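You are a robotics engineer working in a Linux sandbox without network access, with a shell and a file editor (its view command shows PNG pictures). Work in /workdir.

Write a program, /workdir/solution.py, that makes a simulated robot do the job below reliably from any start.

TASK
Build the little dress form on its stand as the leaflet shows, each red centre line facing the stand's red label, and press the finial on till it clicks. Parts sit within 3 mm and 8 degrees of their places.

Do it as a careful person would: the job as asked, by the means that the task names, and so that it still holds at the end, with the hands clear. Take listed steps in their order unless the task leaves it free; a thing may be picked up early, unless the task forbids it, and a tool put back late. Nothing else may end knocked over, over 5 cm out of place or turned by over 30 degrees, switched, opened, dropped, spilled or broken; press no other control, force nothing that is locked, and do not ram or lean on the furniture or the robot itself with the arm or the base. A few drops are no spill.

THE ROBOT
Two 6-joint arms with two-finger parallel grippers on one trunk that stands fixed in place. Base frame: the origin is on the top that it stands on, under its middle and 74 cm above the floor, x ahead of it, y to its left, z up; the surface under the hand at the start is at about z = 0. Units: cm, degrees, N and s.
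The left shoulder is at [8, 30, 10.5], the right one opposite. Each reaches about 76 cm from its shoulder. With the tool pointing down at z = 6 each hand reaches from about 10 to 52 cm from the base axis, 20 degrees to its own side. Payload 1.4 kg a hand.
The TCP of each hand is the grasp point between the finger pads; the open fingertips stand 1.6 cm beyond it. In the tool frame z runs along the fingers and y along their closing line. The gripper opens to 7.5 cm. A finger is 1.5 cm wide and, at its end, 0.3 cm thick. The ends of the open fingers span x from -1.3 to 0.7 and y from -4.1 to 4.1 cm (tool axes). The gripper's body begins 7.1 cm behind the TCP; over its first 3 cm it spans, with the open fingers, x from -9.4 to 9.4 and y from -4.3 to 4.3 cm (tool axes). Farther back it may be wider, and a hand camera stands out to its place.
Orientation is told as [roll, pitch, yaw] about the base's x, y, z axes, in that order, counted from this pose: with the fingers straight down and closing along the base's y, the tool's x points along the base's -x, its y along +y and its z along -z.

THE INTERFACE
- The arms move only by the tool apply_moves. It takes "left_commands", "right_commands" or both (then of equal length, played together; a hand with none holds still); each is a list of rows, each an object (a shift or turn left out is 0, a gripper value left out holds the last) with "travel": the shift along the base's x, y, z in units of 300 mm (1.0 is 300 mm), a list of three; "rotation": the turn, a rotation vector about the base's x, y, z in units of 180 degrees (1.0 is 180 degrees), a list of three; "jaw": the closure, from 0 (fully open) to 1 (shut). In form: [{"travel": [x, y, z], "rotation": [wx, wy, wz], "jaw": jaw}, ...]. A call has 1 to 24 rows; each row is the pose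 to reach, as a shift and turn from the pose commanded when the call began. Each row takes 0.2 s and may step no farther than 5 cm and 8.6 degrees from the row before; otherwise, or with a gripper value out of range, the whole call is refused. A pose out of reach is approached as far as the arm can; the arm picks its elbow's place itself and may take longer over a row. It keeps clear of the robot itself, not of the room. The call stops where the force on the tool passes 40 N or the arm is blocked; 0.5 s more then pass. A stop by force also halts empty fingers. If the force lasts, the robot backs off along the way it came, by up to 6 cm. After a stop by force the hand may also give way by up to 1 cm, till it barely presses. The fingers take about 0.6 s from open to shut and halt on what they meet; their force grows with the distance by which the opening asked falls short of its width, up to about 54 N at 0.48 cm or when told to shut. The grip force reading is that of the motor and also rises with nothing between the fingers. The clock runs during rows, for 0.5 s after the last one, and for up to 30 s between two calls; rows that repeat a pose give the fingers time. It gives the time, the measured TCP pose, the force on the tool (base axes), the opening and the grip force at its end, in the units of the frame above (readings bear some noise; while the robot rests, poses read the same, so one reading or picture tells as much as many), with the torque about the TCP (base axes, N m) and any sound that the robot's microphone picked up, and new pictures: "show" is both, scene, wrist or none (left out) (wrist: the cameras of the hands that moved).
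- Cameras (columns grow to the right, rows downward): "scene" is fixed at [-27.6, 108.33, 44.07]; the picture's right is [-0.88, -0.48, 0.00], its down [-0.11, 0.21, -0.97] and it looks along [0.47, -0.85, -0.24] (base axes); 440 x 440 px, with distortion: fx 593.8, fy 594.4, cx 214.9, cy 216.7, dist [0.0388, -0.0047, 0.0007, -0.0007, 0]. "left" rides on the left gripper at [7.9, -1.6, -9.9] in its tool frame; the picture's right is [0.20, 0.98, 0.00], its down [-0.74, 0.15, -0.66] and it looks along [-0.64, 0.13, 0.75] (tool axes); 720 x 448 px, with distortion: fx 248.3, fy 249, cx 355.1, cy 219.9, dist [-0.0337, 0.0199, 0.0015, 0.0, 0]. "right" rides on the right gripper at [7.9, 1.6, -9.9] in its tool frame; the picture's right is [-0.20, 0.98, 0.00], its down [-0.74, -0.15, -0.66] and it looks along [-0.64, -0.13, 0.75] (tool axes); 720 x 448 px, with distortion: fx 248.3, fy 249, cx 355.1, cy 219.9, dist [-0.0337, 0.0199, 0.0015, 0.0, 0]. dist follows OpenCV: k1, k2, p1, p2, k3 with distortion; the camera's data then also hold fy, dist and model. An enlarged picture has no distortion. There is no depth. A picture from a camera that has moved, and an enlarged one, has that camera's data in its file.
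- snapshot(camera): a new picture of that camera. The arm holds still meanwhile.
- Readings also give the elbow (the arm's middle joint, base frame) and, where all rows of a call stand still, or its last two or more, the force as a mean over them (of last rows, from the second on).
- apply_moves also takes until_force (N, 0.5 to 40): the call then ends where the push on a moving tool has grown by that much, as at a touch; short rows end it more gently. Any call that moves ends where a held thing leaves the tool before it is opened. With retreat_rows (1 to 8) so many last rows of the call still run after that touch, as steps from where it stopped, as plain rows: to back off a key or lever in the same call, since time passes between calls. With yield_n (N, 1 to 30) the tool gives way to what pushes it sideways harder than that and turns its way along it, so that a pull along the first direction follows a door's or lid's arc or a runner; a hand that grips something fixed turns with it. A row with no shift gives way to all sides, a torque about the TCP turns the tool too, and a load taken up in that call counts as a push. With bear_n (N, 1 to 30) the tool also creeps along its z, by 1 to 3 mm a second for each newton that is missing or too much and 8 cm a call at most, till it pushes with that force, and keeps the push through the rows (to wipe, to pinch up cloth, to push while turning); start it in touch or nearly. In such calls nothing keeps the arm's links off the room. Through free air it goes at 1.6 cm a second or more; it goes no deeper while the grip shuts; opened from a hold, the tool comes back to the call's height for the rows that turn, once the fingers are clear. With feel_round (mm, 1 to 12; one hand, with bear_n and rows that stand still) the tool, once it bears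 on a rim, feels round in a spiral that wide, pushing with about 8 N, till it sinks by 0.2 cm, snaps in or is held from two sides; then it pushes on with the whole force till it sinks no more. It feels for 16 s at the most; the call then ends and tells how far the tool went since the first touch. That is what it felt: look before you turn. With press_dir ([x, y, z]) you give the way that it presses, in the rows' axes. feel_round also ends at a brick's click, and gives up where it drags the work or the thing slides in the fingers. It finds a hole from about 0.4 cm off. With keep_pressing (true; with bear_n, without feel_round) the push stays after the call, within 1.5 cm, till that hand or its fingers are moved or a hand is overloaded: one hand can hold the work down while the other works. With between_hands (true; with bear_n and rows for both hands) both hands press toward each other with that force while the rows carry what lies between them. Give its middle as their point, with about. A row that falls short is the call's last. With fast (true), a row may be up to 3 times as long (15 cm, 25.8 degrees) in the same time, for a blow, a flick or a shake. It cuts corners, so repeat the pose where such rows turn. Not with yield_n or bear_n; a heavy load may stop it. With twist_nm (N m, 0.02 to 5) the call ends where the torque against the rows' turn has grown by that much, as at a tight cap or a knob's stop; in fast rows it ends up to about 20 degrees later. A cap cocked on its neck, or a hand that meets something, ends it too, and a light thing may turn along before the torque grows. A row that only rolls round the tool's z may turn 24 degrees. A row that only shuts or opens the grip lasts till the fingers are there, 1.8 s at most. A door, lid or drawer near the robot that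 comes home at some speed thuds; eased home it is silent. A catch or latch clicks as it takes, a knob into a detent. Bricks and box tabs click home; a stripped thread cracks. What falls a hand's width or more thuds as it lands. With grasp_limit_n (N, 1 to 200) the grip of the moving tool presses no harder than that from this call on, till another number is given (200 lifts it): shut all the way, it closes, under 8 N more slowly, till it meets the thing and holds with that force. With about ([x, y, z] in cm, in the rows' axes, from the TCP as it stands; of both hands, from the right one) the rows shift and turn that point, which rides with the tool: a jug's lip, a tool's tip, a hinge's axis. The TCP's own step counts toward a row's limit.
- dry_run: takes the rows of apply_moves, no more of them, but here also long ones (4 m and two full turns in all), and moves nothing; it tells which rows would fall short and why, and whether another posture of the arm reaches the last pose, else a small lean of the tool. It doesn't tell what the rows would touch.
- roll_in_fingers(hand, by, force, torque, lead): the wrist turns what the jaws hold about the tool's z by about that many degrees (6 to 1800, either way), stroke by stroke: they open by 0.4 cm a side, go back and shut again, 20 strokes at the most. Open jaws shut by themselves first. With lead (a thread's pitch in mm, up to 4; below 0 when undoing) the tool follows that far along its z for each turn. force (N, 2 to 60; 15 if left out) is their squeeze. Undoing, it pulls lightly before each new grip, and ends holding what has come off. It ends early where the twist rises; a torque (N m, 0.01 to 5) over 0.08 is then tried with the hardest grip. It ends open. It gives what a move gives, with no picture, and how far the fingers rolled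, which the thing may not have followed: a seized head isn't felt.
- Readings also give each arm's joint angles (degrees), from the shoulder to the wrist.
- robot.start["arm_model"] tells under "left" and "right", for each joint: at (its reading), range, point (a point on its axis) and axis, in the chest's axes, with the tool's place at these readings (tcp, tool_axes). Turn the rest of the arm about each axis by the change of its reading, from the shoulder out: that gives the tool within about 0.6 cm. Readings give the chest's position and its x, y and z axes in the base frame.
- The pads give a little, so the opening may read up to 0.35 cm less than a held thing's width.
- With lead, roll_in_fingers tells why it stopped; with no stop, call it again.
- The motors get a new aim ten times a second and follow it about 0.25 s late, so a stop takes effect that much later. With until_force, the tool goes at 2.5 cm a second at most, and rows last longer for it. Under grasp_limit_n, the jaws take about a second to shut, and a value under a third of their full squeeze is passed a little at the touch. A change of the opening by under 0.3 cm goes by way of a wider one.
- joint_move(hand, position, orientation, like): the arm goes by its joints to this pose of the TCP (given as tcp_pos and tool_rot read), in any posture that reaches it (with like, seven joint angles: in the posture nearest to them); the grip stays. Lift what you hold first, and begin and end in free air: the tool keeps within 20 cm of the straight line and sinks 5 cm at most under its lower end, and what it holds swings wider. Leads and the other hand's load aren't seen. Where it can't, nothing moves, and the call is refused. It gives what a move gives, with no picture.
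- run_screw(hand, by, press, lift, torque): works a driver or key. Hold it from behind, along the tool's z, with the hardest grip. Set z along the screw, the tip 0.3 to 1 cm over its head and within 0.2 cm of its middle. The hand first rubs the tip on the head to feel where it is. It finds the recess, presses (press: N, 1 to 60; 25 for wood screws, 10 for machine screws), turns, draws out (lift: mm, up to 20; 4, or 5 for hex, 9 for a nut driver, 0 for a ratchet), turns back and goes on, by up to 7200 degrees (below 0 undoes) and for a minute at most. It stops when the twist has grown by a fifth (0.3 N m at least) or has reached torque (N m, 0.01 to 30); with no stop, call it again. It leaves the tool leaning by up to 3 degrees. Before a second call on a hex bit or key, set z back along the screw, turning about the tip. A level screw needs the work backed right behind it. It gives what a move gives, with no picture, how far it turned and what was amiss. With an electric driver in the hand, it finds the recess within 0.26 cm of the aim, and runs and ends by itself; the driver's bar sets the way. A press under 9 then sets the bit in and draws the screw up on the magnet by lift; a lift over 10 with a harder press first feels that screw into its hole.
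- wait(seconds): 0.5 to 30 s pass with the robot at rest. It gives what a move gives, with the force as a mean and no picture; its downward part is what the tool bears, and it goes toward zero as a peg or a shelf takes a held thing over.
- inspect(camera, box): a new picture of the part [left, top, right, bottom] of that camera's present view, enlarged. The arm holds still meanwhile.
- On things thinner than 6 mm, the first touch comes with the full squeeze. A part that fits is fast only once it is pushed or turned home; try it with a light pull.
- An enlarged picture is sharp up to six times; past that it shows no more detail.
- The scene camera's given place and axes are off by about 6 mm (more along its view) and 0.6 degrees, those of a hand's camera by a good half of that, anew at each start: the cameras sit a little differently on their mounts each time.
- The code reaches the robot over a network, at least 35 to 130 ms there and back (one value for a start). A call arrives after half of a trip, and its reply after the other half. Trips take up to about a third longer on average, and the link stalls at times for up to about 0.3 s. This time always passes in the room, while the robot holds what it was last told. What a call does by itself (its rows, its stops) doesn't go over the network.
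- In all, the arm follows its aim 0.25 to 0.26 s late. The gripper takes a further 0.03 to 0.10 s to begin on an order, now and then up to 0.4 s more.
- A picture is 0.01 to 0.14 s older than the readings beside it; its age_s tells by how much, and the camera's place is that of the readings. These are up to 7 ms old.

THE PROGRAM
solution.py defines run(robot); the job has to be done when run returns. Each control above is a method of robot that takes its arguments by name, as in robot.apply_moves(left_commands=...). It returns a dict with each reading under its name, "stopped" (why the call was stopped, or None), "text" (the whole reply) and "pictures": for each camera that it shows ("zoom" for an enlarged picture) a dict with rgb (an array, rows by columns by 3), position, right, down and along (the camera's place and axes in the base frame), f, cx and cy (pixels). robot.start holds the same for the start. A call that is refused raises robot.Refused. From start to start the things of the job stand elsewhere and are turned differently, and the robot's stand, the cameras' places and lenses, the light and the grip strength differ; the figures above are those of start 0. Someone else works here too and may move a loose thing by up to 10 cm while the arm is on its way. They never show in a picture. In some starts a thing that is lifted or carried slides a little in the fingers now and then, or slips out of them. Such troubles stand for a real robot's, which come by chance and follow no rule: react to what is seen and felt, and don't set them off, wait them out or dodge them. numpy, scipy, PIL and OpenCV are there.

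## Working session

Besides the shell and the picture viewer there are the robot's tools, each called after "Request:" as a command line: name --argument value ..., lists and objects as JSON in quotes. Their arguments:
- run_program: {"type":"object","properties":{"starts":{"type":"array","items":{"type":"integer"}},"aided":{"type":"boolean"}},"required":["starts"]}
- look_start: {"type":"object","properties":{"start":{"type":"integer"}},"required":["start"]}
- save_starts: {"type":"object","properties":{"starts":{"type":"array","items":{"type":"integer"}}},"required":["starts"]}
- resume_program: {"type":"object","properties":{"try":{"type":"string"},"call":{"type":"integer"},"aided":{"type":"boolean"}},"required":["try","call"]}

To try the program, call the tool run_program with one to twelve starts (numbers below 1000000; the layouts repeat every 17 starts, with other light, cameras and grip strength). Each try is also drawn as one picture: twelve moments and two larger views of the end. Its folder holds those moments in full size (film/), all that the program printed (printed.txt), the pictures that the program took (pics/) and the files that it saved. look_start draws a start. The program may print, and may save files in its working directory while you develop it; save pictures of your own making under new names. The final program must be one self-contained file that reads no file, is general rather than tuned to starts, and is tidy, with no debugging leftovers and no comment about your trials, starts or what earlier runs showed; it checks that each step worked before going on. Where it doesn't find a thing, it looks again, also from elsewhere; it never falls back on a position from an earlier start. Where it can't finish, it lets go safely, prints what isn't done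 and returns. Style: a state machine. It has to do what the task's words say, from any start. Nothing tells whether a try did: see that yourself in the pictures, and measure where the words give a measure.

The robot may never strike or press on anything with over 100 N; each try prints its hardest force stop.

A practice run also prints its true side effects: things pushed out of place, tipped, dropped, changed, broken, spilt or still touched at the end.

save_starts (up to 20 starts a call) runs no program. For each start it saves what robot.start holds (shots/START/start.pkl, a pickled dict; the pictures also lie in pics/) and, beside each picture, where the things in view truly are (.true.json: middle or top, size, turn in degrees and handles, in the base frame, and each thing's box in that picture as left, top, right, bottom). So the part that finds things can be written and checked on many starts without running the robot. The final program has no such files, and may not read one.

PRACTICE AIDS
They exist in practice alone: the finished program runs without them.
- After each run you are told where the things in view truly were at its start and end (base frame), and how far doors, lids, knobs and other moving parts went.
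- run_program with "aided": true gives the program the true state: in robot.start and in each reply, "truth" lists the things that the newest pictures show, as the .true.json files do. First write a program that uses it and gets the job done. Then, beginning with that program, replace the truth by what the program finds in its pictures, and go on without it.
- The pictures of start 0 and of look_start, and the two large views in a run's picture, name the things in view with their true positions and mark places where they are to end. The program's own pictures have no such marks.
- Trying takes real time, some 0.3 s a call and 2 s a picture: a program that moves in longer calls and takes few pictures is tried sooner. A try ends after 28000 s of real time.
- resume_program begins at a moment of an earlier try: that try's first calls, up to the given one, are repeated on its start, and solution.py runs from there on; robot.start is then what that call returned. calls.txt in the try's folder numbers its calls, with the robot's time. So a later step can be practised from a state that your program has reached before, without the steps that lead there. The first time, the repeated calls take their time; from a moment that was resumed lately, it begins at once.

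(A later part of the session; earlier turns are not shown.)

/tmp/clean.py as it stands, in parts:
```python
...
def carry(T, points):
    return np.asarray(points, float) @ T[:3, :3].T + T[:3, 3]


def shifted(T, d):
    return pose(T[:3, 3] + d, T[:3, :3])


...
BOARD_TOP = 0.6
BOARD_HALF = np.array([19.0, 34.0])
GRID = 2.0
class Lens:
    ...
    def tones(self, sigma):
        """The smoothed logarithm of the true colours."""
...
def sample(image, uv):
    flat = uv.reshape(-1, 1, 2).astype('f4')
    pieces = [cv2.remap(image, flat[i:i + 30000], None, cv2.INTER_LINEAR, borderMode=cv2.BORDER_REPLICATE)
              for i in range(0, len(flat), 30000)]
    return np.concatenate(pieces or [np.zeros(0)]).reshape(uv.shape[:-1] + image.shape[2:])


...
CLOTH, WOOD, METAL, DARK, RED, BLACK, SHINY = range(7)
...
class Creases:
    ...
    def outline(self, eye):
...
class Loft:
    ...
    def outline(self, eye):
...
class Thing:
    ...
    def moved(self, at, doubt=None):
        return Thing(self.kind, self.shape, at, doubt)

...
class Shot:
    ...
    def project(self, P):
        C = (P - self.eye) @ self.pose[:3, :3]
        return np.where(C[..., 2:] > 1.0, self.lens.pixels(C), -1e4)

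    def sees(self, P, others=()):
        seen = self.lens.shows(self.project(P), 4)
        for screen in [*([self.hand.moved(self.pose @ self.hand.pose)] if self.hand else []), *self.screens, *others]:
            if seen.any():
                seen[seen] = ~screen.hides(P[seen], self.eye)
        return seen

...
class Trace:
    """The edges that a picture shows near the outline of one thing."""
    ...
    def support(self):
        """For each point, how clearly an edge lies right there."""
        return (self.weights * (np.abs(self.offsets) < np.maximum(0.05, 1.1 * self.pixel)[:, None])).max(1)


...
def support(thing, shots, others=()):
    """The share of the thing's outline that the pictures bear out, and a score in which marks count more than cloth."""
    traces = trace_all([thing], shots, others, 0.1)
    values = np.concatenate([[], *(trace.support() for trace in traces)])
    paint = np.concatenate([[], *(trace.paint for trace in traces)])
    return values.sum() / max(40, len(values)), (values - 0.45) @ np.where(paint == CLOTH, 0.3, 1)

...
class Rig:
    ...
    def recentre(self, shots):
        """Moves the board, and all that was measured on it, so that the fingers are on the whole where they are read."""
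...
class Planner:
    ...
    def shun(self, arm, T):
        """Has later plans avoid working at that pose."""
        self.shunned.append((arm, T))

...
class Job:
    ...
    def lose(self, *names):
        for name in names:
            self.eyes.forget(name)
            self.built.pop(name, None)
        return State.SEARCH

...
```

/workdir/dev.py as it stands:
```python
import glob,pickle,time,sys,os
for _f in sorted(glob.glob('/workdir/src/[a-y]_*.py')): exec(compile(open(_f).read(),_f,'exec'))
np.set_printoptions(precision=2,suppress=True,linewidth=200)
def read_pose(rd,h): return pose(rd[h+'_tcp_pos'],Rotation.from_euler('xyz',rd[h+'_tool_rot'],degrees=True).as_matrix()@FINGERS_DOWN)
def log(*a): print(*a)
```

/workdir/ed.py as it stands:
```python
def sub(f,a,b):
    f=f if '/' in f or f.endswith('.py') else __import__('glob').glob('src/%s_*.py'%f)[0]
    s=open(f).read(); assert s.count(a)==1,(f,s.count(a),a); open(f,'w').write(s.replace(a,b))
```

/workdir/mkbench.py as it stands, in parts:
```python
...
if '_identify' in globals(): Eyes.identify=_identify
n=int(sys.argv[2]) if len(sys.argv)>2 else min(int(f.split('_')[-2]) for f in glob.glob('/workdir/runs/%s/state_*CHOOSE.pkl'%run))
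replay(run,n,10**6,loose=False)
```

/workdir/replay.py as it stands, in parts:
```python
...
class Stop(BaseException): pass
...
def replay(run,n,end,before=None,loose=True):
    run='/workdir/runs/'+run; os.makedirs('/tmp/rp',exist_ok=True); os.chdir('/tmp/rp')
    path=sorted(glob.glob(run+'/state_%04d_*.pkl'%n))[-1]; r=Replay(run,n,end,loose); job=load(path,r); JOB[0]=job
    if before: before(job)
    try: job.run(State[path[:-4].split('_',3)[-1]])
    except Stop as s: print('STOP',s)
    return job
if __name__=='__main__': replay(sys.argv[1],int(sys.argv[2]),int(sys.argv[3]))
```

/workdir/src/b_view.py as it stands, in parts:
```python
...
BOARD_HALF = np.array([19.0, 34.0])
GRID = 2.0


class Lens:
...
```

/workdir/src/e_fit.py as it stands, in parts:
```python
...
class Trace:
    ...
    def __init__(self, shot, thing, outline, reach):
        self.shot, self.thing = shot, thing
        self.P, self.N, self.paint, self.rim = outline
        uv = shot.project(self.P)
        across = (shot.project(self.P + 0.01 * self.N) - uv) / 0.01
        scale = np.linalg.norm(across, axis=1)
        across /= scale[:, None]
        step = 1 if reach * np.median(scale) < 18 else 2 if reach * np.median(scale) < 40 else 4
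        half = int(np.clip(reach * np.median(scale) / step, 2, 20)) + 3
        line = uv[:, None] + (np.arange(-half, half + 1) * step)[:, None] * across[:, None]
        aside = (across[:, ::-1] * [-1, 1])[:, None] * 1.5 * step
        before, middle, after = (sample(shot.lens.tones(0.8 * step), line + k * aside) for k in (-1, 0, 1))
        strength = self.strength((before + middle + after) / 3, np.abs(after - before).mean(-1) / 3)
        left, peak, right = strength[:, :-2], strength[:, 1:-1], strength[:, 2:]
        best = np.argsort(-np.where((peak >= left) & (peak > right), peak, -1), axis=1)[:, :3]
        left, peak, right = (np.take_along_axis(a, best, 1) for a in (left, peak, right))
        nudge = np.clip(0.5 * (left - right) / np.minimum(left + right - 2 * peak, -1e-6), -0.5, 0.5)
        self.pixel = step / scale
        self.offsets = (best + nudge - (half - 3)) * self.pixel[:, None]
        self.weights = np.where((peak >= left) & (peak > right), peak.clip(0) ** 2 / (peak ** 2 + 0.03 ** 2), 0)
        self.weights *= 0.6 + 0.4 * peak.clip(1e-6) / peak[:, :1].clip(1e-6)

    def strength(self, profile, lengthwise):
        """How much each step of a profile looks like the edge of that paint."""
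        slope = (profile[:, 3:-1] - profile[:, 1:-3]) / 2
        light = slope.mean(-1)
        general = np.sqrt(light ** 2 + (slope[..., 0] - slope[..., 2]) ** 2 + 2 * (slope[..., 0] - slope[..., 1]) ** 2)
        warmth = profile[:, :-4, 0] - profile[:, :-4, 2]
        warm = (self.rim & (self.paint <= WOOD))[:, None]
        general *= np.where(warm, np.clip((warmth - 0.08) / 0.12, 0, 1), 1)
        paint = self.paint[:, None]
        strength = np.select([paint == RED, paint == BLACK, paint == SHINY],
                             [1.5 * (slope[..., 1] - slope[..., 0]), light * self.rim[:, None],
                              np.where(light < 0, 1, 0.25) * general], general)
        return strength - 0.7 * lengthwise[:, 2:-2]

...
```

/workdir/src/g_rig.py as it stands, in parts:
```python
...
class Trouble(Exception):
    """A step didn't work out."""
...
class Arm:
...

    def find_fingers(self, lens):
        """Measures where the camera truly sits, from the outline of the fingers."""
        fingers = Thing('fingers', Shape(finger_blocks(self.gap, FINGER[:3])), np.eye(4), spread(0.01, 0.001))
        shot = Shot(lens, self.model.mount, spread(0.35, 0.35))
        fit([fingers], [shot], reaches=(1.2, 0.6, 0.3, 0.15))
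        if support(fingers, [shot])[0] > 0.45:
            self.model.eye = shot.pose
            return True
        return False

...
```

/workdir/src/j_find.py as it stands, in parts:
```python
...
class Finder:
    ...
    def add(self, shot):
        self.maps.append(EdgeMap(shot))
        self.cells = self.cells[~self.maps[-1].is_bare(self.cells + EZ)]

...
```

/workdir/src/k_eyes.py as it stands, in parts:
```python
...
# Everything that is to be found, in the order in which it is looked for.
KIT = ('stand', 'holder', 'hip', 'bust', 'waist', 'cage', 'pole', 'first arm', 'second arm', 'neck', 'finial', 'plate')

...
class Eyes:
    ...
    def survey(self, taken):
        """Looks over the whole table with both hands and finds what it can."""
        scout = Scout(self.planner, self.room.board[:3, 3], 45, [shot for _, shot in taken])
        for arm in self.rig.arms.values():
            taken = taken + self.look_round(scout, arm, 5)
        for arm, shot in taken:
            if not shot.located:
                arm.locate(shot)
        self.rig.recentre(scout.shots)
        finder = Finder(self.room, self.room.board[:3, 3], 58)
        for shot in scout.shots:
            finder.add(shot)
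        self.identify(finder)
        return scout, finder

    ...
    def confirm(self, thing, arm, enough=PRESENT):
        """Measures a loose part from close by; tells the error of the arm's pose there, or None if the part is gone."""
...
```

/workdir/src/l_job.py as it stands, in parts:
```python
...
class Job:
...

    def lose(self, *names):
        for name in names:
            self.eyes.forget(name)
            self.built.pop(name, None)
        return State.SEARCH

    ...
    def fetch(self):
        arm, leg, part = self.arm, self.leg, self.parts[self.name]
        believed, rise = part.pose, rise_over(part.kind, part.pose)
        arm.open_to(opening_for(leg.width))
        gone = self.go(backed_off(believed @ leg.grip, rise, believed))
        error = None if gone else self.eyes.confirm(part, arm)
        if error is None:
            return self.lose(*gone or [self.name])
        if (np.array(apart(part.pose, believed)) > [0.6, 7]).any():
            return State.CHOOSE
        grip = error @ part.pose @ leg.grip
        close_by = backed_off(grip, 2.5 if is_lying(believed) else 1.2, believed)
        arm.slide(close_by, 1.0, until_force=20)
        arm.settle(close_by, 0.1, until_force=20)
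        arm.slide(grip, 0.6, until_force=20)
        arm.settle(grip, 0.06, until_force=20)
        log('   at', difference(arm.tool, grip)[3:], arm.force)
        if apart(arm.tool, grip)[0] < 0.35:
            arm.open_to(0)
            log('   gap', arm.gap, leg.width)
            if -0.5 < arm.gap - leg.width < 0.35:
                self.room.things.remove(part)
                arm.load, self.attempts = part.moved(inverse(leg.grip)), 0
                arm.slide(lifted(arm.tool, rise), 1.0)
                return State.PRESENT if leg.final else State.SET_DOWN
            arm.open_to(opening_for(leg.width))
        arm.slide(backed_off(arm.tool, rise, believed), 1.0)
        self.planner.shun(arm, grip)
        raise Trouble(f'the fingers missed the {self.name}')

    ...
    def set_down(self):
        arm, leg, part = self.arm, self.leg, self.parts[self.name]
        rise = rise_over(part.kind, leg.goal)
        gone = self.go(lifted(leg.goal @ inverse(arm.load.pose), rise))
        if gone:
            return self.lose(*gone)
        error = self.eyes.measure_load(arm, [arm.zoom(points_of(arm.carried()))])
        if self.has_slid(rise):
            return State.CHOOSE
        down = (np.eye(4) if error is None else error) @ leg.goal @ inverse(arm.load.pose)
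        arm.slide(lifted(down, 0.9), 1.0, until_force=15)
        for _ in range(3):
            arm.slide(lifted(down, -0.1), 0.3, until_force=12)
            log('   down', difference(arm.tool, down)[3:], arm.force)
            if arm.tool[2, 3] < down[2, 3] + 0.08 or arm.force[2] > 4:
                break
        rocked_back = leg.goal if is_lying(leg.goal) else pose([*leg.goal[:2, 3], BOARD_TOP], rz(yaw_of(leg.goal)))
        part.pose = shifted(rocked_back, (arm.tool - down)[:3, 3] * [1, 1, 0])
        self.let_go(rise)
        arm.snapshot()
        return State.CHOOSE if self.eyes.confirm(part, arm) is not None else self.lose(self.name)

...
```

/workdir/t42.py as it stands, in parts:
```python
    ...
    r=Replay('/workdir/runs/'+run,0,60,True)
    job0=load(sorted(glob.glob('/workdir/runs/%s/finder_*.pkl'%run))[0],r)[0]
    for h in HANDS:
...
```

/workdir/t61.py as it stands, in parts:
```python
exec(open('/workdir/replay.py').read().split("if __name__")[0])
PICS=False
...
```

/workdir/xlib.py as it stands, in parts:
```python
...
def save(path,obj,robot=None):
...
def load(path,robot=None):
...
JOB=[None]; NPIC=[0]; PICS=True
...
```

```bash
cd /workdir && cat > t62.py <<'E'
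exec(open('/workdir/replay.py').read().split("if __name__")[0])
rows=[]
for R in sorted(glob.glob('/workdir/runs/03[146]_*')+glob.glob('/workdir/runs/040*')):
    fs=sorted(glob.glob(R+'/finder_*.pkl')); st=sorted(glob.glob(R+'/state_*CHOOSE.pkl'))
    if not fs: continue
    try:
        eyes,shots,cells=load(fs[0],None); job=load(st[0],None)
    except Exception as e: print(R,repr(e)); continue
    for hand,arm in job.rig.arms.items():
        B=[];C=[];W=[]
        for s in shots:
            if not np.allclose(s.lens.cast,arm.cast): continue
            t=s.lens.tones(1.0)+s.lens.cast
            P=carry(job.room.board,[(x,y,0.6) for x in np.arange(-18,19,2.) for y in np.arange(-33,34,2.)])
            P=P[s.sees(P,job.room.things)]
            if len(P): B.append(sample(t,s.project(P)))
            for n in ('hip','bust','first arm','second arm'):
                if n not in job.parts: continue
                th=job.parts[n]; Q,N,paint,rim=s.outline(th,job.room.things); k=rim&(paint==CLOTH)
                if k.sum(): C.append(sample(t,s.project(Q[k]-0.4*N[k])))
        B=np.median(np.concatenate(B),0); C=np.concatenate(C); cw=C[:,0]-C[:,2]
        r=(arm.cast[0]-arm.cast[2],B[0]-B[2],np.median(cw),np.percentile(cw,10),np.exp(B.mean()),np.exp(np.median(C.mean(1))),arm.cast[0]-arm.cast[1],B[0]-B[1],np.median(C[:,0]-C[:,1]))
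        rows.append(r); print(R[-13:],hand[0],'board y %5.1f'%job.room.board[1,3],'cast %.2f board %.2f cloth %.2f p10 %.2f  lum %.0f %.0f | RG %.2f %.2f %.2f'%r,' cloth-cast %.2f  board-cast %.2f cloth-board %.2f'%(r[2]-r[0],r[1]-r[0],r[2]-r[1]),flush=True)
A=np.array(rows); np.save('/tmp/cast.npy',A)
print('std cloth raw %.3f, minus cast %.3f, minus board %.3f'%(A[:,2].std(),(A[:,2]-A[:,0]).std(),(A[:,2]-A[:,1]).std()))
E
OMP_NUM_THREADS=1 python t62.py
```

```text
031_start1003 l board y  -2.3 cast 0.04 board -0.38 cloth 0.28 p10 0.21  lum 97 118 | RG 0.02 -0.18 0.11  cloth-cast 0.24  board-cast -0.42 cloth-board 0.66
031_start1003 r board y  -2.3 cast -0.07 board -0.53 cloth 0.16 p10 0.08  lum 94 119 | RG -0.02 -0.24 0.05  cloth-cast 0.23  board-cast -0.46 cloth-board 0.69
031_start1004 l board y  17.7 cast 0.04 board -0.39 cloth 0.34 p10 0.24  lum 85 114 | RG 0.03 -0.18 0.13  cloth-cast 0.30  board-cast -0.42 cloth-board 0.72
031_start1004 r board y  17.7 cast 0.09 board -0.38 cloth 0.31 p10 0.19  lum 106 134 | RG 0.06 -0.17 0.12  cloth-cast 0.22  board-cast -0.47 cloth-board 0.69
031_start1005 l board y   8.5 cast 0.06 board -0.40 cloth 0.28 p10 0.20  lum 101 137 | RG 0.01 -0.21 0.07  cloth-cast 0.22  board-cast -0.46 cloth-board 0.68
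031_start1005 r board y   8.5 cast 0.02 board -0.44 cloth 0.26 p10 0.18  lum 98 124 | RG -0.02 -0.24 0.06  cloth-cast 0.24  board-cast -0.45 cloth-board 0.70
031_start1006 l board y   7.6 cast -0.09 board -0.49 cloth 0.17 p10 0.09  lum 130 161 | RG -0.06 -0.26 0.02  cloth-cast 0.26  board-cast -0.41 cloth-board 0.66
031_start1006 r board y   7.6 cast 0.04 board -0.46 cloth 0.23 p10 0.13  lum 114 140 | RG 0.01 -0.23 0.07  cloth-cast 0.19  board-cast -0.50 cloth-board 0.69
031_start1007 l board y   8.2 cast 0.00 board -0.46 cloth 0.24 p10 0.17  lum 114 143 | RG -0.00 -0.22 0.07  cloth-cast 0.23  board-cast -0.46 cloth-board 0.70
031_start1007 r board y   8.2 cast 0.07 board -0.46 cloth 0.27 p10 0.18  lum 116 157 | RG 0.02 -0.22 0.09  cloth-cast 0.21  board-cast -0.52 cloth-board 0.73
031_start1008 l board y -11.9 cast -0.06 board -0.50 cloth 0.18 p10 0.06  lum 104 120 | RG -0.04 -0.25 0.04  cloth-cast 0.24  board-cast -0.44 cloth-board 0.68
031_start1008 r board y -11.9 cast 0.01 board -0.45 cloth 0.28 p10 0.21  lum 87 119 | RG 0.02 -0.21 0.10  cloth-cast 0.27  board-cast -0.46 cloth-board 0.73
031_start1009 l board y   8.3 cast -0.04 board -0.45 cloth 0.21 p10 0.09  lum 106 126 | RG -0.03 -0.23 0.05  cloth-cast 0.25  board-cast -0.41 cloth-board 0.66
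031_start1009 r board y   8.3 cast 0.07 board -0.42 cloth 0.27 p10 -0.39  lum 105 124 | RG 0.03 -0.21 0.09  cloth-cast 0.21  board-cast -0.49 cloth-board 0.69
031_start1010 l board y   2.6 cast 0.04 board -0.38 cloth 0.30 p10 0.24  lum 100 142 | RG 0.02 -0.19 0.10  cloth-cast 0.25  board-cast -0.42 cloth-board 0.67
031_start1010 r board y   2.6 cast 0.06 board -0.36 cloth 0.33 p10 0.26  lum 108 136 | RG 0.00 -0.20 0.09  cloth-cast 0.27  board-cast -0.42 cloth-board 0.69
034_start1011 l board y   2.9 cast -0.02 board -0.45 cloth 0.23 p10 0.15  lum 109 135 | RG -0.01 -0.22 0.06  cloth-cast 0.25  board-cast -0.42 cloth-board 0.67
034_start1011 r board y   2.9 cast -0.03 board -0.53 cloth 0.16 p10 0.07  lum 129 144 | RG -0.03 -0.27 0.03  cloth-cast 0.20  board-cast -0.50 cloth-board 0.69
034_start1012 l board y  -2.0 cast 0.02 board -0.40 cloth 0.27 p10 0.20  lum 91 111 | RG 0.02 -0.19 0.09  cloth-cast 0.24  board-cast -0.43 cloth-board 0.67
034_start1012 r board y  -2.0 cast 0.07 board -0.39 cloth 0.30 p10 0.24  lum 96 109 | RG 0.02 -0.20 0.09  cloth-cast 0.23  board-cast -0.46 cloth-board 0.69
034_start1013 l board y  -1.7 cast 0.02 board -0.40 cloth 0.30 p10 0.21  lum 107 133 | RG 0.01 -0.20 0.09  cloth-cast 0.28  board-cast -0.43 cloth-board 0.70
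034_start1013 r board y  -1.7 cast 0.01 board -0.43 cloth 0.25 p10 0.16  lum 101 127 | RG 0.02 -0.19 0.09  cloth-cast 0.23  board-cast -0.44 cloth-board 0.68
034_start1014 l board y   8.0 cast 0.01 board -0.40 cloth 0.28 p10 0.19  lum 104 123 | RG -0.00 -0.20 0.09  cloth-cast 0.27  board-cast -0.41 cloth-board 0.68
034_start1014 r board y   8.0 cast 0.10 board -0.41 cloth 0.28 p10 0.18  lum 102 116 | RG 0.05 -0.19 0.10  cloth-cast 0.19  board-cast -0.50 cloth-board 0.69
034_start1015 l board y -11.9 cast -0.03 board -0.44 cloth 0.25 p10 0.15  lum 118 162 | RG -0.02 -0.22 0.07  cloth-cast 0.28  board-cast -0.41 cloth-board 0.69
034_start1015 r board y -11.9 cast -0.06 board -0.48 cloth 0.26 p10 0.17  lum 110 157 | RG -0.03 -0.23 0.08  cloth-cast 0.32  board-cast -0.42 cloth-board 0.74
034_start1016 l board y  -1.9 cast -0.06 board -0.50 cloth 0.19 p10 0.11  lum 97 119 | RG -0.06 -0.26 0.02  cloth-cast 0.24  board-cast -0.44 cloth-board 0.69
034_start1016 r board y  -1.9 cast 0.05 board -0.44 cloth 0.28 p10 0.20  lum 85 114 | RG 0.02 -0.23 0.08  cloth-cast 0.22  board-cast -0.49 cloth-board 0.72
034_start1017 l board y   3.0 cast 0.14 board -0.30 cloth 0.38 p10 0.30  lum 108 128 | RG 0.08 -0.13 0.15  cloth-cast 0.24  board-cast -0.44 cloth-board 0.68
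034_start1017 r board y   3.0 cast 0.09 board -0.38 cloth 0.34 p10 0.25  lum 108 141 | RG 0.05 -0.17 0.13  cloth-cast 0.25  board-cast -0.47 cloth-board 0.72
034_start1018 l board y  -2.0 cast 0.03 board -0.38 cloth 0.31 p10 0.21  lum 95 130 | RG 0.00 -0.21 0.09  cloth-cast 0.28  board-cast -0.41 cloth-board 0.69
034_start1018 r board y  -2.0 cast 0.04 board -0.38 cloth 0.33 p10 0.26  lum 96 120 | RG 0.00 -0.21 0.10  cloth-cast 0.28  board-cast -0.42 cloth-board 0.71
036_start1019 l board y   8.2 cast 0.04 board -0.37 cloth 0.27 p10 0.19  lum 132 161 | RG 0.00 -0.19 0.08  cloth-cast 0.24  board-cast -0.41 cloth-board 0.64
036_start1019 r board y   8.2 cast 0.06 board -0.43 cloth 0.28 p10 0.22  lum 119 152 | RG 0.02 -0.21 0.09  cloth-cast 0.22  board-cast -0.49 cloth-board 0.71
036_start1020 l board y  -2.2 cast 0.04 board -0.42 cloth 0.27 p10 0.18  lum 86 106 | RG -0.02 -0.23 0.06  cloth-cast 0.23  board-cast -0.46 cloth-board 0.69
036_start1020 r board y  -2.2 cast 0.04 board -0.43 cloth 0.27 p10 0.19  lum 84 105 | RG -0.02 -0.24 0.06  cloth-cast 0.23  board-cast -0.47 cloth-board 0.70
036_start1021 l board y  17.6 cast -0.08 board -0.52 cloth 0.21 p10 0.13  lum 99 130 | RG -0.06 -0.27 0.04  cloth-cast 0.28  board-cast -0.44 cloth-board 0.73
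036_start1021 r board y  17.6 cast 0.03 board -0.45 cloth 0.24 p10 0.16  lum 93 118 | RG 0.00 -0.23 0.06  cloth-cast 0.21  board-cast -0.48 cloth-board 0.69
036_start1022 l board y   8.5 cast 0.03 board -0.46 cloth 0.24 p10 0.15  lum 99 120 | RG 0.02 -0.21 0.08  cloth-cast 0.21  board-cast -0.49 cloth-board 0.70
036_start1022 r board y   8.5 cast 0.11 board -0.42 cloth 0.29 p10 0.21  lum 102 121 | RG 0.07 -0.18 0.12  cloth-cast 0.18  board-cast -0.54 cloth-board 0.72
036_start1023 l board y   7.6 cast 0.08 board -0.34 cloth 0.33 p10 0.26  lum 114 141 | RG 0.05 -0.16 0.13  cloth-cast 0.25  board-cast -0.42 cloth-board 0.67
036_start1023 r board y   7.6 cast 0.06 board -0.44 cloth 0.24 p10 0.17  lum 116 145 | RG 0.03 -0.21 0.08  cloth-cast 0.18  board-cast -0.50 cloth-board 0.68
036_start1024 l board y   8.2 cast 0.06 board -0.34 cloth 0.32 p10 0.23  lum 97 106 | RG 0.01 -0.17 0.10  cloth-cast 0.26  board-cast -0.40 cloth-board 0.65
036_start1024 r board y   8.2 cast 0.10 board -0.37 cloth 0.34 p10 0.23  lum 92 117 | RG 0.01 -0.20 0.09  cloth-cast 0.24  board-cast -0.47 cloth-board 0.71
036_start1025 l board y -11.9 cast -0.07 board -0.49 cloth 0.17 p10 0.07  lum 115 152 | RG -0.04 -0.24 0.04  cloth-cast 0.25  board-cast -0.42 cloth-board 0.66
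036_start1025 r board y -11.9 cast -0.01 board -0.45 cloth 0.24 p10 0.16  lum 118 158 | RG 0.01 -0.21 0.09  cloth-cast 0.26  board-cast -0.44 cloth-board 0.70
036_start1026 l board y   8.2 cast -0.02 board -0.43 cloth 0.23 p10 0.14  lum 103 119 | RG 0.00 -0.20 0.08  cloth-cast 0.25  board-cast -0.41 cloth-board 0.66
036_start1026 r board y   8.2 cast 0.13 board -0.39 cloth 0.30 p10 0.20  lum 99 121 | RG 0.08 -0.16 0.13  cloth-cast 0.17  board-cast -0.53 cloth-board 0.69
040_start1039 l board y   8.5 cast 0.07 board -0.41 cloth 0.28 p10 0.18  lum 102 123 | RG 0.02 -0.20 0.09  cloth-cast 0.21  board-cast -0.49 cloth-board 0.69
040_start1039 r board y   8.5 cast 0.13 board -0.40 cloth 0.29 p10 0.20  lum 101 124 | RG 0.05 -0.19 0.10  cloth-cast 0.15  board-cast -0.54 cloth-board 0.69
std cloth raw 0.050, minus cast 0.034, minus board 0.021
```

```bash
cd /workdir && cat ed.py; grep -h "refit" runs/03[146]_*/log.txt | awk '{k=$4; s=$2; n[k]++; a[k]=a[k]" "s} END{for(k in n) print k, n[k], a[k]}' | python -c "
import sys,numpy as np
for l in sys.stdin:
    w=l.split(); v=np.array(w[2:],float); print(w[0],len(v),np.percentile(v,[0,1,5,25,50]).round(2),np.sort(v)[:8])"
python -c "
import numpy as np
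A=np.load('/tmp/cast.npy'); print(np.median(A[:,1]-A[:,0]),np.percentile(A[:,1]-A[:,0],[25,75]),np.median(A[:,7]-A[:,6]),np.percentile(A[:,7]-A[:,6],[25,75]))"; cat src/i_scout.py; sed -n '/^class Rig/,$p' src/g_rig.py
```

```text
def sub(f,a,b):
    f=f if '/' in f or f.endswith('.py') else __import__('glob').glob('src/%s_*.py'%f)[0]
    s=open(f).read(); assert s.count(a)==1,(f,s.count(a),a); open(f,'w').write(s.replace(a,b))
finial 135 [0.76 0.78 0.8  0.87 0.92] [0.76 0.78 0.79 0.79 0.79 0.79 0.79 0.8 ]
waist 152 [0.61 0.62 0.67 0.74 0.79] [0.61 0.62 0.62 0.62 0.64 0.65 0.65 0.66]
pole 173 [0.61 0.62 0.66 0.74 0.78] [0.61 0.61 0.63 0.63 0.64 0.64 0.64 0.64]
plate 162 [0.65 0.67 0.69 0.73 0.77] [0.65 0.67 0.67 0.67 0.67 0.68 0.69 0.69]
bust 171 [0.14 0.19 0.66 0.75 0.78] [0.14 0.17 0.2  0.2  0.26 0.3  0.36 0.66]
arm 527 [0.   0.34 0.43 0.72 0.79] [0.   0.08 0.17 0.22 0.32 0.34 0.34 0.35]
hip 158 [0.52 0.58 0.63 0.77 0.81] [0.52 0.56 0.6  0.6  0.61 0.61 0.62 0.62]
neck 169 [0.56 0.57 0.6  0.74 0.82] [0.56 0.56 0.57 0.58 0.58 0.58 0.59 0.6 ]
cage 176 [0.   0.   0.63 0.69 0.71] [0.   0.   0.   0.   0.55 0.58 0.6  0.61]
-0.44884968 [-0.48437285 -0.42145717] -0.21582556 [-0.2318784  -0.20488489]

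# ---------------------------------------------------------------- looking round

def lookout(hand, turn):
    return pose([28, SIDE[hand] * 25, 21], aim(SIDE[hand] * (turn - 50), 28))


def find_board(shots):
    """A rough pose of the board, from where the pictures show blue; None if there is too little."""
    x, y = np.mgrid[-10:80, -75:76]
    cells = np.c_[x.ravel(), y.ravel(), np.full(x.size, BOARD_TOP)]
    votes = np.zeros(len(cells), 'f4')
    for shot in shots:
        seen = shot.sees(cells) & (np.linalg.norm(cells - shot.eye, axis=1) < 60)
        votes[seen] += np.where(sample(blue_in(shot.lens), shot.project(cells[seen])), 1, -1)
    around = np.stack(np.mgrid[-44:45, -44:45], -1)
    best = (400, None)
    for yaw in range(-44, 45, 2):
        outside = (np.abs(around @ rz(yaw)[:2, :2]) - BOARD_HALF).max(-1)
        kernel = np.clip(-outside, -1, 1) * (outside < 4)
        score = cv2.filter2D(np.sign(votes).reshape(x.shape), -1, kernel, borderType=cv2.BORDER_CONSTANT)
        if score.max() > best[0]:
            best = (score.max(), pose(cells[score.argmax()] * [1, 1, 0], rz(yaw)))
    return best[1]


class Scout:
    """Takes pictures of a region of the table, each from where it adds most to those there are."""

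    def __init__(self, planner, centre, radius, shots=()):
        self.planner, self.room, self.shots = planner, planner.room, list(shots)
        self.cells = self.room.table_cells(centre, radius, min(4.0, radius / 6)) + EZ
        self.seen = np.zeros((len(self.cells), 6))
        self.tried = {hand: [] for hand in HANDS}
        for shot in self.shots:
            self.count(shot)

    def worth(self, eye):
        """How well a camera there would show each cell, and from which side."""
        rays = eye - self.cells
        distance = np.linalg.norm(rays, axis=-1)
        side = (np.arctan2(rays[..., 1], rays[..., 0]) * 3 / np.pi % 6).astype(int) % 6
        return np.minimum(33 / distance, 1) ** 3 * np.clip(3 * rays[..., 2] / distance - 1, 0, 1), side

    def count(self, shot):
        worth, side = self.worth(shot.eye)
        self.seen[np.arange(len(side)), side] += worth * shot.sees(self.cells, self.room.things)

    def gain(self, eye, seen):
        worth, side = self.worth(eye)
        need = np.exp(-0.7 * self.seen.sum(1, keepdims=True) - self.seen)
        return (worth * seen * need[np.arange(len(need)), side]).mean(-1)

    def options(self, arm):
        """Tool poses, the most promising first."""
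        places = itertools.product(range(2, 43, 8), SIDE[arm.hand] * np.arange(-4, 53, 8), (17, 23))
        turns = [aim(heading, tilt) for heading in range(-180, 180, 20) for tilt in (5, 20, 35)]
        poses = np.array([pose(place, turn) for place in places for turn in turns])
        most_strain, margin = (1.2, TRAVEL_MARGIN + 1) if len(arm.model.sightings) > 3 else (0.4, 3.9)
        poses = poses[strain(arm, poses) < most_strain]
        cameras = poses @ arm.model.eye
        C = (self.cells - cameras[:, None, :3, 3]) @ cameras[:, :3, :3]
        slope = C[..., :2] / np.maximum(C[..., 2:], 0.01)
        free = (np.abs(slope) < [1.35, 0.85]).all(-1) & ((slope[..., 1] < -0.05) | (np.abs(slope[..., 0]) > 0.85))
        gains = self.gain(cameras[:, None, :3, 3], free)
        other, found = arm.other.posture(arm.other.tool), []
        for i in np.argsort(-gains)[:300]:
            if sum(gain > 0.9 * gains[i] for gain, _ in found) >= 4:
                break
            if (all(sum(apart(poses[i], T)) > 12 for T in self.tried[arm.hand])
                    and self.planner.is_clear(arm, poses[i], arm.gap, margin, other, above=OVER_PARTS + 2)):
                shot = arm.shot_of(arm.anchor.lens, cameras[i], None)
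                shot.screens[1] = Balls(np.r_[MAST, other.balls, arm.posture(poses[i]).balls[:2]])
                found.append((self.gain(shot.eye, shot.sees(self.cells, self.room.things)), i))
        return [poses[i] for _, i in sorted(found, reverse=True)[:4]]

    def look(self, arm):
        """One more picture, from where the arm can show most; None if it gets nowhere."""
        for T in self.options(arm):
            self.tried[arm.hand].append(T)
            if arm.travel(T, 1):
                self.planner.rig.pause()
                self.shots.append(arm.snapshot())
                self.count(self.shots[-1])
                return self.shots[-1]
        return None
class Rig:
    """The robot with its latest readings."""

    def __init__(self, robot):
        self.robot = robot
        self.readings = dict(robot.start)
        self.heard = ''
        self.room = Room()
        self.arms = {hand: Arm(self, hand) for hand in HANDS}

    @property
    def holder(self):
        return next((arm for arm in self.arms.values() if arm.load), None)

    def note(self, reply):
        self.readings.update(reply)
        self.heard += f" {reply.get('heard') or ''}".rstrip()
        if any(arm.has_dropped() for arm in self.arms.values()):
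            raise Trouble('the part has left the fingers')
        return reply

    def pause(self, seconds=0.5):
        self.note(self.robot.wait(seconds=seconds))

    def update_room(self):
        for hand, arm in self.arms.items():
            self.room.arms[hand] = arm.posture(arm.tool)

    def park(self, arm):
        """Takes an empty hand out of the way, if need be after the other one."""
        def go(mover):
            return mover.load or apart(mover.tool, parked(mover.hand))[0] < 3 or mover.travel(parked(mover.hand))

        if not (go(arm) or go(arm.other) and go(arm)):
            raise Trouble(f'the {arm.hand} arm finds no way out')

    def recentre(self, shots):
        """Moves the board, and all that was measured on it, so that the fingers are on the whole where they are read."""
        pairs = [(arm.model.tool(q), forward(arm.hand, q)[0]) for arm in self.arms.values() for q, *_ in arm.model.sightings]
        true, read = (np.array(poses)[:, :2, 3] @ [1, 1j] for poses in zip(*pairs))
        turn = np.angle(np.vdot(true - true.mean(), read - read.mean()))
        shift = read.mean() - true.mean() * np.exp(1j * turn)
        T = pose([shift.real, shift.imag, 0], spin(turn * EZ))
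        self.room.board = T @ self.room.board
        for arm in self.arms.values():
            arm.model.rebase(T)
        for shot in [*shots, *(arm.anchor for arm in self.arms.values())]:
            shot.pose = T @ shot.pose
```

```bash
cd /workdir && for f in runs/03[146]_*/log.txt; do awk -v f=$f '/^==/{s=$2" "$3" "$4} /refit/{if($2<0.58 && $4=="arm") print substr(f,6,13), s, $2, $3}' $f; done | awk '{printf "%s | ", $0; if(NR%3==0) print ""}'
```

```text
031_start1004 SURVEY None call 0.49 #53 | 031_start1004 SURVEY None call 0.40 #58 | 031_start1005 SET_DOWN second arm 0.51 #427 | 
031_start1006 FETCH first arm 0.53 #399 | 031_start1006 SET_DOWN first arm 0.48 #419 | 031_start1006 PRESENT second arm 0.55 #488 | 
031_start1006 FETCH second arm 0.36 #506 | 031_start1007 FETCH first arm 0.45 #367 | 031_start1007 SET_DOWN first arm 0.56 #408 | 
031_start1007 FETCH first arm 0.51 #413 | 031_start1008 FETCH second arm 0.54 #571 | 031_start1009 SURVEY None call 0.50 #62 | 
031_start1009 FETCH second arm 0.47 #67 | 031_start1009 SET_DOWN second arm 0.44 #89 | 031_start1009 SEARCH first arm 0.39 #108 | 
031_start1009 SEARCH first arm 0.40 #113 | 031_start1009 SEARCH first arm 0.40 #128 | 031_start1009 SEARCH first arm 0.32 #132 | 
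031_start1009 SEARCH first arm 0.40 #137 | 031_start1009 SEARCH first arm 0.22 #164 | 031_start1009 SEARCH first arm 0.00 #168 | 
031_start1009 SEARCH first arm 0.39 #172 | 031_start1009 SEARCH first arm 0.45 #196 | 031_start1009 SEARCH first arm 0.08 #201 | 
031_start1009 SEARCH first arm 0.40 #218 | 031_start1009 SEARCH first arm 0.39 #222 | 031_start1009 SEARCH first arm 0.39 #227 | 
031_start1009 SEARCH first arm 0.43 #242 | 031_start1009 SEARCH first arm 0.41 #247 | 031_start1009 SEARCH first arm 0.35 #252 | 
031_start1009 SEARCH first arm 0.17 #278 | 031_start1009 SEARCH first arm 0.41 #283 | 031_start1009 SEARCH first arm 0.42 #309 | 
031_start1009 SEARCH first arm 0.39 #314 | 031_start1009 SEARCH first arm 0.34 #332 | 031_start1009 SEARCH first arm 0.37 #337 | 
031_start1009 SEARCH first arm 0.34 #354 | 031_start1009 SEARCH first arm 0.35 #358 | 031_start1009 SEARCH first arm 0.40 #363 | 
031_start1009 SEARCH first arm 0.51 #390 | 031_start1009 FETCH first arm 0.53 #742 | 031_start1009 FETCH first arm 0.49 #747 | 
031_start1009 PRESENT second arm 0.57 #842 | 031_start1009 PRESENT second arm 0.48 #881 | 031_start1009 SET_DOWN second arm 0.49 #895 | 
031_start1009 FETCH second arm 0.48 #900 | 031_start1009 PRESENT second arm 0.51 #918 | 031_start1009 LINE_UP second arm 0.52 #924 | 
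031_start1009 FETCH second arm 0.36 #946 | 034_start1014 FETCH first arm 0.54 #369 | 036_start1020 FETCH second arm 0.51 #364 | 
036_start1022 FETCH first arm 0.43 #335 | 036_start1023 FETCH first arm 0.54 #357 | 036_start1023 SET_DOWN first arm 0.51 #379 | 
036_start1026 FETCH first arm 0.46 #379 | 
```

```bash
cd /workdir && cat > /tmp/p1.py <<'E'
from ed import sub
sub('b', "GRID = 2.0\n", "GRID = 2.0\nBOARD_BLUE = np.array([-0.21, -0.005, 0.215])\n")
sub('g', '''    def find_fingers(self, lens):''', '''    def match_board(self, shots):
        """Measures the colour cast anew on the board's blue, as the fingers also take a tint from what lies under them."""
        squares = itertools.product(*(np.arange(GRID / 2 - half, half, GRID) for half in BOARD_HALF), [BOARD_TOP])
        squares = carry(self.room.board, list(squares))
        blues = np.concatenate([sample(shot.lens.tones(1.0), shot.project(squares[shot.sees(squares)])) for shot in shots])
        if len(blues) > 100:
            tint = np.median(blues, 0) - BOARD_BLUE
            self.cast = self.cast + tint - tint.mean()
            for shot in shots:
                shot.lens.cast, shot.lens.blurred = self.cast, {}

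    def find_fingers(self, lens):''')
sub('k', '''        self.rig.recentre(scout.shots)
''', '''        self.rig.recentre(scout.shots)
        for arm in self.rig.arms.values():
            arm.match_board([shot for taker, shot in taken if taker is arm])
''')
E
PYTHONPATH=. python /tmp/p1.py
cat > t63.py <<'E'
exec(open('/workdir/replay.py').read().split("if __name__")[0])
import contextlib
PICS=False
os.makedirs('/tmp/ds',exist_ok=True)
got=[]
def log(tag,*a):
    if tag=='STATE': JOB[0]=a[1]
    if tag.strip()=='refit': got.append((JOB[0].rig.robot.n,)+a); raise Stop('got')
def casts(R):
    eyes,shots,cells=load(sorted(glob.glob(R+'/finder_*.pkl'))[0],None); out={}
    groups={h:[s for s in shots if np.allclose(s.lens.cast,a.cast)] for h,a in eyes.rig.arms.items()}
    for h,a in eyes.rig.arms.items():
        old=a.cast.copy(); a.match_board(groups[h]); out[h]=(old,a.cast)
    return out
import re
runs=sorted(glob.glob('/workdir/runs/03[146]_*')+glob.glob('/workdir/runs/040*'))[int(sys.argv[1])::2]
for R in runs:
    c=casts(R); L=open(R+'/log.txt').read()
    seen=set()
    for m in re.finditer(r'== FETCH (first arm|second arm|neck) call (\d+)',L):
        if m.group(1) in seen: continue
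        seen.add(m.group(1)); n=int(m.group(2)); got.clear()
        try:
            with contextlib.redirect_stdout(io.StringIO()): replay(os.path.basename(R),n,n+14)
        except Exception as e: print(R,n,repr(e)); continue
        if got:
            k,kind,s,trial,shots,others=got[0]
            new=[v[1] for v in c.values() if np.allclose(v[0],shots[0].lens.cast)][0]
            save('/tmp/ds/%s_%04d.pkl'%(R[-4:],k),(trial,shots,others,new)); print(R[-4:],k,kind,s,shots[0].lens.cast,new,flush=True)
E
(OMP_NUM_THREADS=1 python t63.py 0 > /tmp/t63a.txt 2>&1 &) ; OMP_NUM_THREADS=1 timeout 500 python t63.py 1 > /tmp/t63b.txt 2>&1; sleep 15; wc -l /tmp/t63?.txt; tail -5 /tmp/t63a.txt
```

```text
  33 /tmp/t63a.txt
  33 /tmp/t63b.txt
  66 total
1023 483 neck 0.93 [ 0.04 -0.   -0.04] [ 0.06 -0.   -0.06]
1025 64 neck 0.83 [-0.04  0.    0.04] [-0.02  0.    0.02]
1025 402 arm 0.69 [-0.   -0.01  0.01] [-0.   -0.    0.01]
1025 502 arm 0.73 [-0.04  0.    0.04] [-0.02  0.    0.02]
1039 342 arm 0.27 [ 0.06  0.01 -0.07] [ 0.02  0.   -0.03]
```

```bash
cd /workdir && cat > t64.py <<'E'
exec(open('/workdir/replay.py').read().split("if __name__")[0])
base=Trace.strength
def variant(depth):
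    def strength(self, profile, lengthwise):
        slope = (profile[:, 3:-1] - profile[:, 1:-3]) / 2
        light = slope.mean(-1)
        general = np.sqrt(light ** 2 + (slope[..., 0] - slope[..., 2]) ** 2 + 2 * (slope[..., 0] - slope[..., 1]) ** 2)
        w = profile[..., 0] - profile[..., 2]
        warmth = ndimage.maximum_filter1d(w, depth, origin=(depth-1)//2, mode='nearest')[:, :-4]
        warm = (self.rim & (self.paint <= WOOD))[:, None]
        general *= np.where(warm, np.clip((warmth - 0.08) / 0.12, 0, 1), 1)
        paint = self.paint[:, None]
        strength = np.select([paint == RED, paint == BLACK, paint == SHINY],
                             [1.5 * (slope[..., 1] - slope[..., 0]), light * self.rim[:, None],
                              np.where(light < 0, 1, 0.25) * general], general)
        return strength - 0.7 * lengthwise[:, 2:-2]
    return strength
print(ndimage.maximum_filter1d(np.array([0,0,0,0,1,0,0,0,0,0.]),3,origin=1))
rows=[]
for f in sorted(glob.glob('/tmp/ds/*.pkl')):
    trial,shots,others,new=load(f); r=[]
    Trace.strength=base; r.append(support(trial[0],shots,others)[0])
    shots[0].lens.cast,shots[0].lens.blurred=new,{}
    r.append(support(trial[0],shots,others)[0])
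    for d in (3,5): Trace.strength=variant(d); r.append(support(trial[0],shots,others)[0])
    rows.append(r)
    if r[0]<0.66 or r[1]<0.66: print(f[-13:],trial[0].kind,np.round(r,2))
print(np.min(rows,0),np.median(rows,0))
E
OMP_NUM_THREADS=1 python t64.py
```

```text
[0. 0. 0. 0. 1. 1. 1. 0. 0. 0.]
1003_0332.pkl arm [0.58 0.54 0.56 0.58]
1004_0381.pkl arm [0.58 0.58 0.6  0.61]
1006_0054.pkl arm [0.8  0.63 0.7  0.75]
1006_0399.pkl arm [0.53 0.58 0.59 0.61]
1007_0367.pkl arm [0.44 0.69 0.77 0.79]
1007_0462.pkl arm [0.63 0.63 0.64 0.64]
1008_0571.pkl arm [0.54 0.5  0.52 0.54]
1011_0433.pkl arm [0.7  0.59 0.67 0.69]
1017_0429.pkl arm [0.66 0.61 0.65 0.67]
1019_0420.pkl arm [0.79 0.55 0.67 0.72]
1020_0364.pkl arm [0.51 0.52 0.54 0.55]
1021_0357.pkl arm [0.66 0.68 0.69 0.69]
1022_0335.pkl arm [0.43 0.87 0.9  0.9 ]
1023_0357.pkl arm [0.54 0.59 0.6  0.62]
1026_0433.pkl arm [0.62 0.6  0.61 0.62]
1039_0342.pkl arm [0.16 0.78 0.89 0.9 ]
[0.16 0.5  0.52 0.54] [0.82 0.8  0.88 0.89]
```

```bash
cd /workdir && cat > /tmp/p2.py <<'E'
from ed import sub
sub('e', '''        strength = self.strength((before + middle + after) / 3, np.abs(after - before).mean(-1) / 3)
''', '''        depth = 1 + int(0.08 * np.median(scale) / step)
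        strength = self.strength((before + middle + after) / 3, np.abs(after - before).mean(-1) / 3, depth)
''')
sub('e', '''    def strength(self, profile, lengthwise):
        """How much each step of a profile looks like the edge of that paint."""
''', '''    def strength(self, profile, lengthwise, depth):
        """How much each step of a profile looks like the edge of that paint. Cloth and wood are warm a little way in."""
''')
sub('e', '''        warmth = profile[:, :-4, 0] - profile[:, :-4, 2]
''', '''        warmth = ndimage.maximum_filter1d(profile[:, :-4, 0] - profile[:, :-4, 2], depth, origin=(depth - 1) // 2)
''')
sub('l', '''        error = None if gone else self.eyes.confirm(part, arm)
        if error is None:
            return self.lose(*gone or [self.name])
''', '''        if gone:
            return self.lose(*gone)
        error = self.eyes.confirm(part, arm)
        if error is None:
            self.planner.shun(arm, believed @ leg.grip)
            return self.lose(self.name)
''')
sub('l', '''    def lose(self, *names):
        for name in names:
''', '''    def lose(self, *names):
        self.trouble = Trouble(f"lost sight of the {', '.join(names)}")
        for name in names:
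''')
E
PYTHONPATH=. python /tmp/p2.py
cat > t64.py <<'E'
exec(open('/workdir/replay.py').read().split("if __name__")[0])
rows=[]
for f in sorted(glob.glob('/tmp/ds/*.pkl')):
    trial,shots,others,new=load(f); shots[0].lens.cast,shots[0].lens.blurred=new,{}
    th=trial[0]; r=[support(th,shots,others)[0]]
    # wrong places nearby: what a fit from there gets
    for d in ([3,0,0],[0,3.2,0],[0,-3.2,0]):
        t=th.moved(shifted(th.pose,d)); r.append(support(t,shots,others)[0])
    rows.append(r)
print(np.sort(np.array(rows)[:,0])[:12],np.median(rows,0),np.max(rows,0))
E
OMP_NUM_THREADS=1 python t64.py; cat t25.py | head -60; sed -n 1,200p src/g_rig.py | sed -n 40,138p
```

```text
[0.55 0.56 0.59 0.61 0.62 0.62 0.62 0.64 0.66 0.68 0.69 0.69] [0.9  0.04 0.03 0.03] [0.99 0.21 0.12 0.12]
# offline run of the state machine with ideal perception
exec(open('/workdir/fake.py').read())
exec(open('xlib.py').read()); PICS=False
VERBOSE=os.environ.get('V')
_log=log
def log(tag,*a):
    if tag=='STATE': JOB[0]=a[1]
    if VERBOSE: _log(tag,*a)
    elif tag=='TROUBLE': _log(tag,*a)
    elif tag.strip()=='plan': print('  ',a[0],a[1],fmt(a[2]),'%.1f'%time.process_time())
    elif 'viewpoint' in tag: print(tag,*a)
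LYING={}
if os.path.exists('lying.pkl'): LYING=pickle.load(open('lying.pkl','rb'))
def survey(self):
    room=self.room; T=self.rig.robot.truth
    room.board=pose([t['centre'][:2]+[0] for t in T if 'board' in t['name']][0]); th=[]
    for t in T:
        k=tkind(t)
        if k:
            at=truth_pose(k,t)
            if t['tilt']>45: at=LYING.get(N%17,resting(room,k,rz(t['yaw'])@attitudes(k)[0],np.array([t['centre']]))[0])
            th.append(Thing(k,SHAPES[k],at))
        if k=='pole': th.append(Thing('holder',SHAPES['holder'],truth_pose(k,t)))
    th.sort(key=lambda t:t.pose[1,3]); room.things=list(th)
    for name in KIT:
        c=[t for t in th if t.kind==kind_of(name)]
        if c: th.remove(c[0])
        else: c=[Thing(kind_of(name),SHAPES[kind_of(name)],np.eye(4))]; c[0].pose=pose(self.planner.free_spots(c[0],[room.board[:3,3]])[0]); room.things+=c; print('   invented',name)
        self.parts[name]=c[0]
    room.unseen=0
    for h,a in self.rig.arms.items():
        a.anchor=a.shot_of(Lens(self.rig.robot.start['pictures'][h]),a.model.camera(a.motors),spread(1,1)); a.follow([joints_for(h,x,9) for x in (a.tool,lifted(a.tool@pose(R=ry(-22)),6),lookout(h,0))])
    HOOK(self)
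    return State.CHOOSE
HOOK=lambda job:None
Job.survey=survey
Arm.snapshot=lambda self:None
Arm.zoom=lambda self,p:None
Eyes.check_round=lambda self,s:[]
Eyes.confirm=lambda self,t,a:np.eye(4)
Eyes.measure_load=lambda self,*a:np.eye(4)
def refit(self,part,shots,starts,*a): part.pose=starts[1][0]; return 1
Eyes.refit=refit
support=lambda *a:(1,100)
_open=Arm.open_to
Arm.open_to=lambda self,g:_open(self,g or JOB[0].leg.width)
def press(self): self.push(0,10); self.clicked=True; return State.RELEASE
Job.press=press
Job.seat=lambda self:(self.push(0,10),State.RELEASE)[1]
def play(n):
    global N; N=n
    print('--- layout',n); t0=time.process_time(); robot=Fake(n); job=Job(robot); job.run(); print('   legs',job.legs,'clock %.0f calls %d cpu %.0f'%(robot.clock,robot.n,time.process_time()-t0)); return job
if __name__=='__main__':
    for n in map(int,sys.argv[1:]): play(n)

    @property
    def motors(self):
        return joints_for(self.hand, self.reading, 9)

    @property
    def gap(self):
        return self.rig.readings[self.hand + '_finger_gap']

    @property
    def force(self):
        return np.array(self.rig.readings[self.hand + '_force'])

    @property
    def tool(self):
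        return self.model.tool(self.motors)

    def carried(self):
        return self.load.moved(self.tool @ self.load.pose)

    def has_dropped(self):
        return self.load is not None and self.gap < 0.3

    def posture(self, T):
        return Posture(self.hand, joints_for(self.hand, T, 9), self.gap, self.load)

    def can_reach(self, T, spare=3.0):
        return joint_room(joints_for(self.hand, T)) > -6 and joint_room(self.model.joints(T)) > spare

    def reading_for(self, T):
        q = self.model.joints(T)
        if np.isnan(q).any():
            raise Trouble('a pose is out of reach')
        return forward(self.hand, q)[0]

    def call(self, rows, **options):
        reply = self.rig.note(self.rig.robot.apply_moves(**{self.hand + '_commands': rows}, **options))
        return reply.get('stopped')

    def play(self, poses, **options):
        """Runs the motors through the poses, the first being the present one; tells why it stopped short."""
        for first in range(0, len(poses) - 1, 24):
            steps = [difference(T, poses[first]) for T in poses[first + 1:first + 25]]
            rows = [{'travel': (d[3:] / 30).tolist(), 'rotation': (d[:3] / np.pi).tolist()} for d in steps]
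            stopped = self.call(rows, **options)
            if stopped:
                return stopped
        return None

    def slide(self, T, step=1.5, **options):
        return self.play(between(self.reading, self.reading_for(T), step), **options)

    def settle(self, T, tolerance, **options):
        """Closes in on a nearby pose until the readings agree with it."""
        for _ in range(3):
            distance, angle = apart(self.tool, T)
            if distance < tolerance and angle < 8 * tolerance or self.slide(T, 0.5, **options) or self.force[2] > 8:
                return

    def raise_by(self, height):
        if height > 0.2 and self.can_reach(lifted(self.tool, height), 0):
            self.slide(lifted(self.tool, height), 0.6)

    def follow(self, waypoints):
        """Goes along joint waypoints at an even pace, with a soft start and end."""
        fine = [forward(self.hand, a + (b - a) * t)[0] for a, b in zip(waypoints, waypoints[1:])
                for t in np.linspace(0, 1, int(np.abs(b - a).max() / 0.7) + 2)[1:]]
        steps = [apart(a, b) for a, b in zip(fine, fine[1:])]
        length = np.cumsum([0] + [max(distance, angle / 1.9) for distance, angle in steps])
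        pace, marks = 2.6 if self.load else 3.3, [0.0]
        while marks[-1] < length[-1]:
            marks.append(marks[-1] + min(pace, 0.8 + 0.6 * marks[-1], 0.6 + 0.4 * (length[-1] - marks[-1])))
        poses = [self.reading]
        for i in np.minimum(np.searchsorted(length, marks[1:] or [0]), len(fine) - 1):
            poses += between(poses[-1], self.reading_for(fine[i]), 3.5)[1:]
        return self.play(poses)

    def travel(self, T, effort=3):
        """Goes round everything to the pose; False where there is no way."""
        self.rig.update_room()
        start, goal = joints_for(self.hand, self.tool, 9), joints_for(self.hand, T)
        waypoints = self.room.route(self.hand, start, goal, self.gap, self.load, effort)
        if waypoints is None:
            return False
        stopped = self.follow(waypoints)
        if stopped or apart(self.tool, T)[0] > 2.5:
            raise Trouble(f'the {self.hand} arm was held up on its way ({stopped})')
        return True

    def climb(self):
        """Goes up over all loose parts."""
        return self.travel(forward(self.hand, cruising(self.hand, joints_for(self.hand, self.tool, 9), self.gap, self.load))[0], 1)

    def open_to(self, gap, **options):
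        self.call([{'jaw': float(np.clip(1 - gap / FULL_GAP, 0, 1))}] * 3, **options)

    def screen(self, own):
        return Thing('gripper', gripper_shape(self.hand, round(self.gap, 1), 0.12, not own), self.tool)
```

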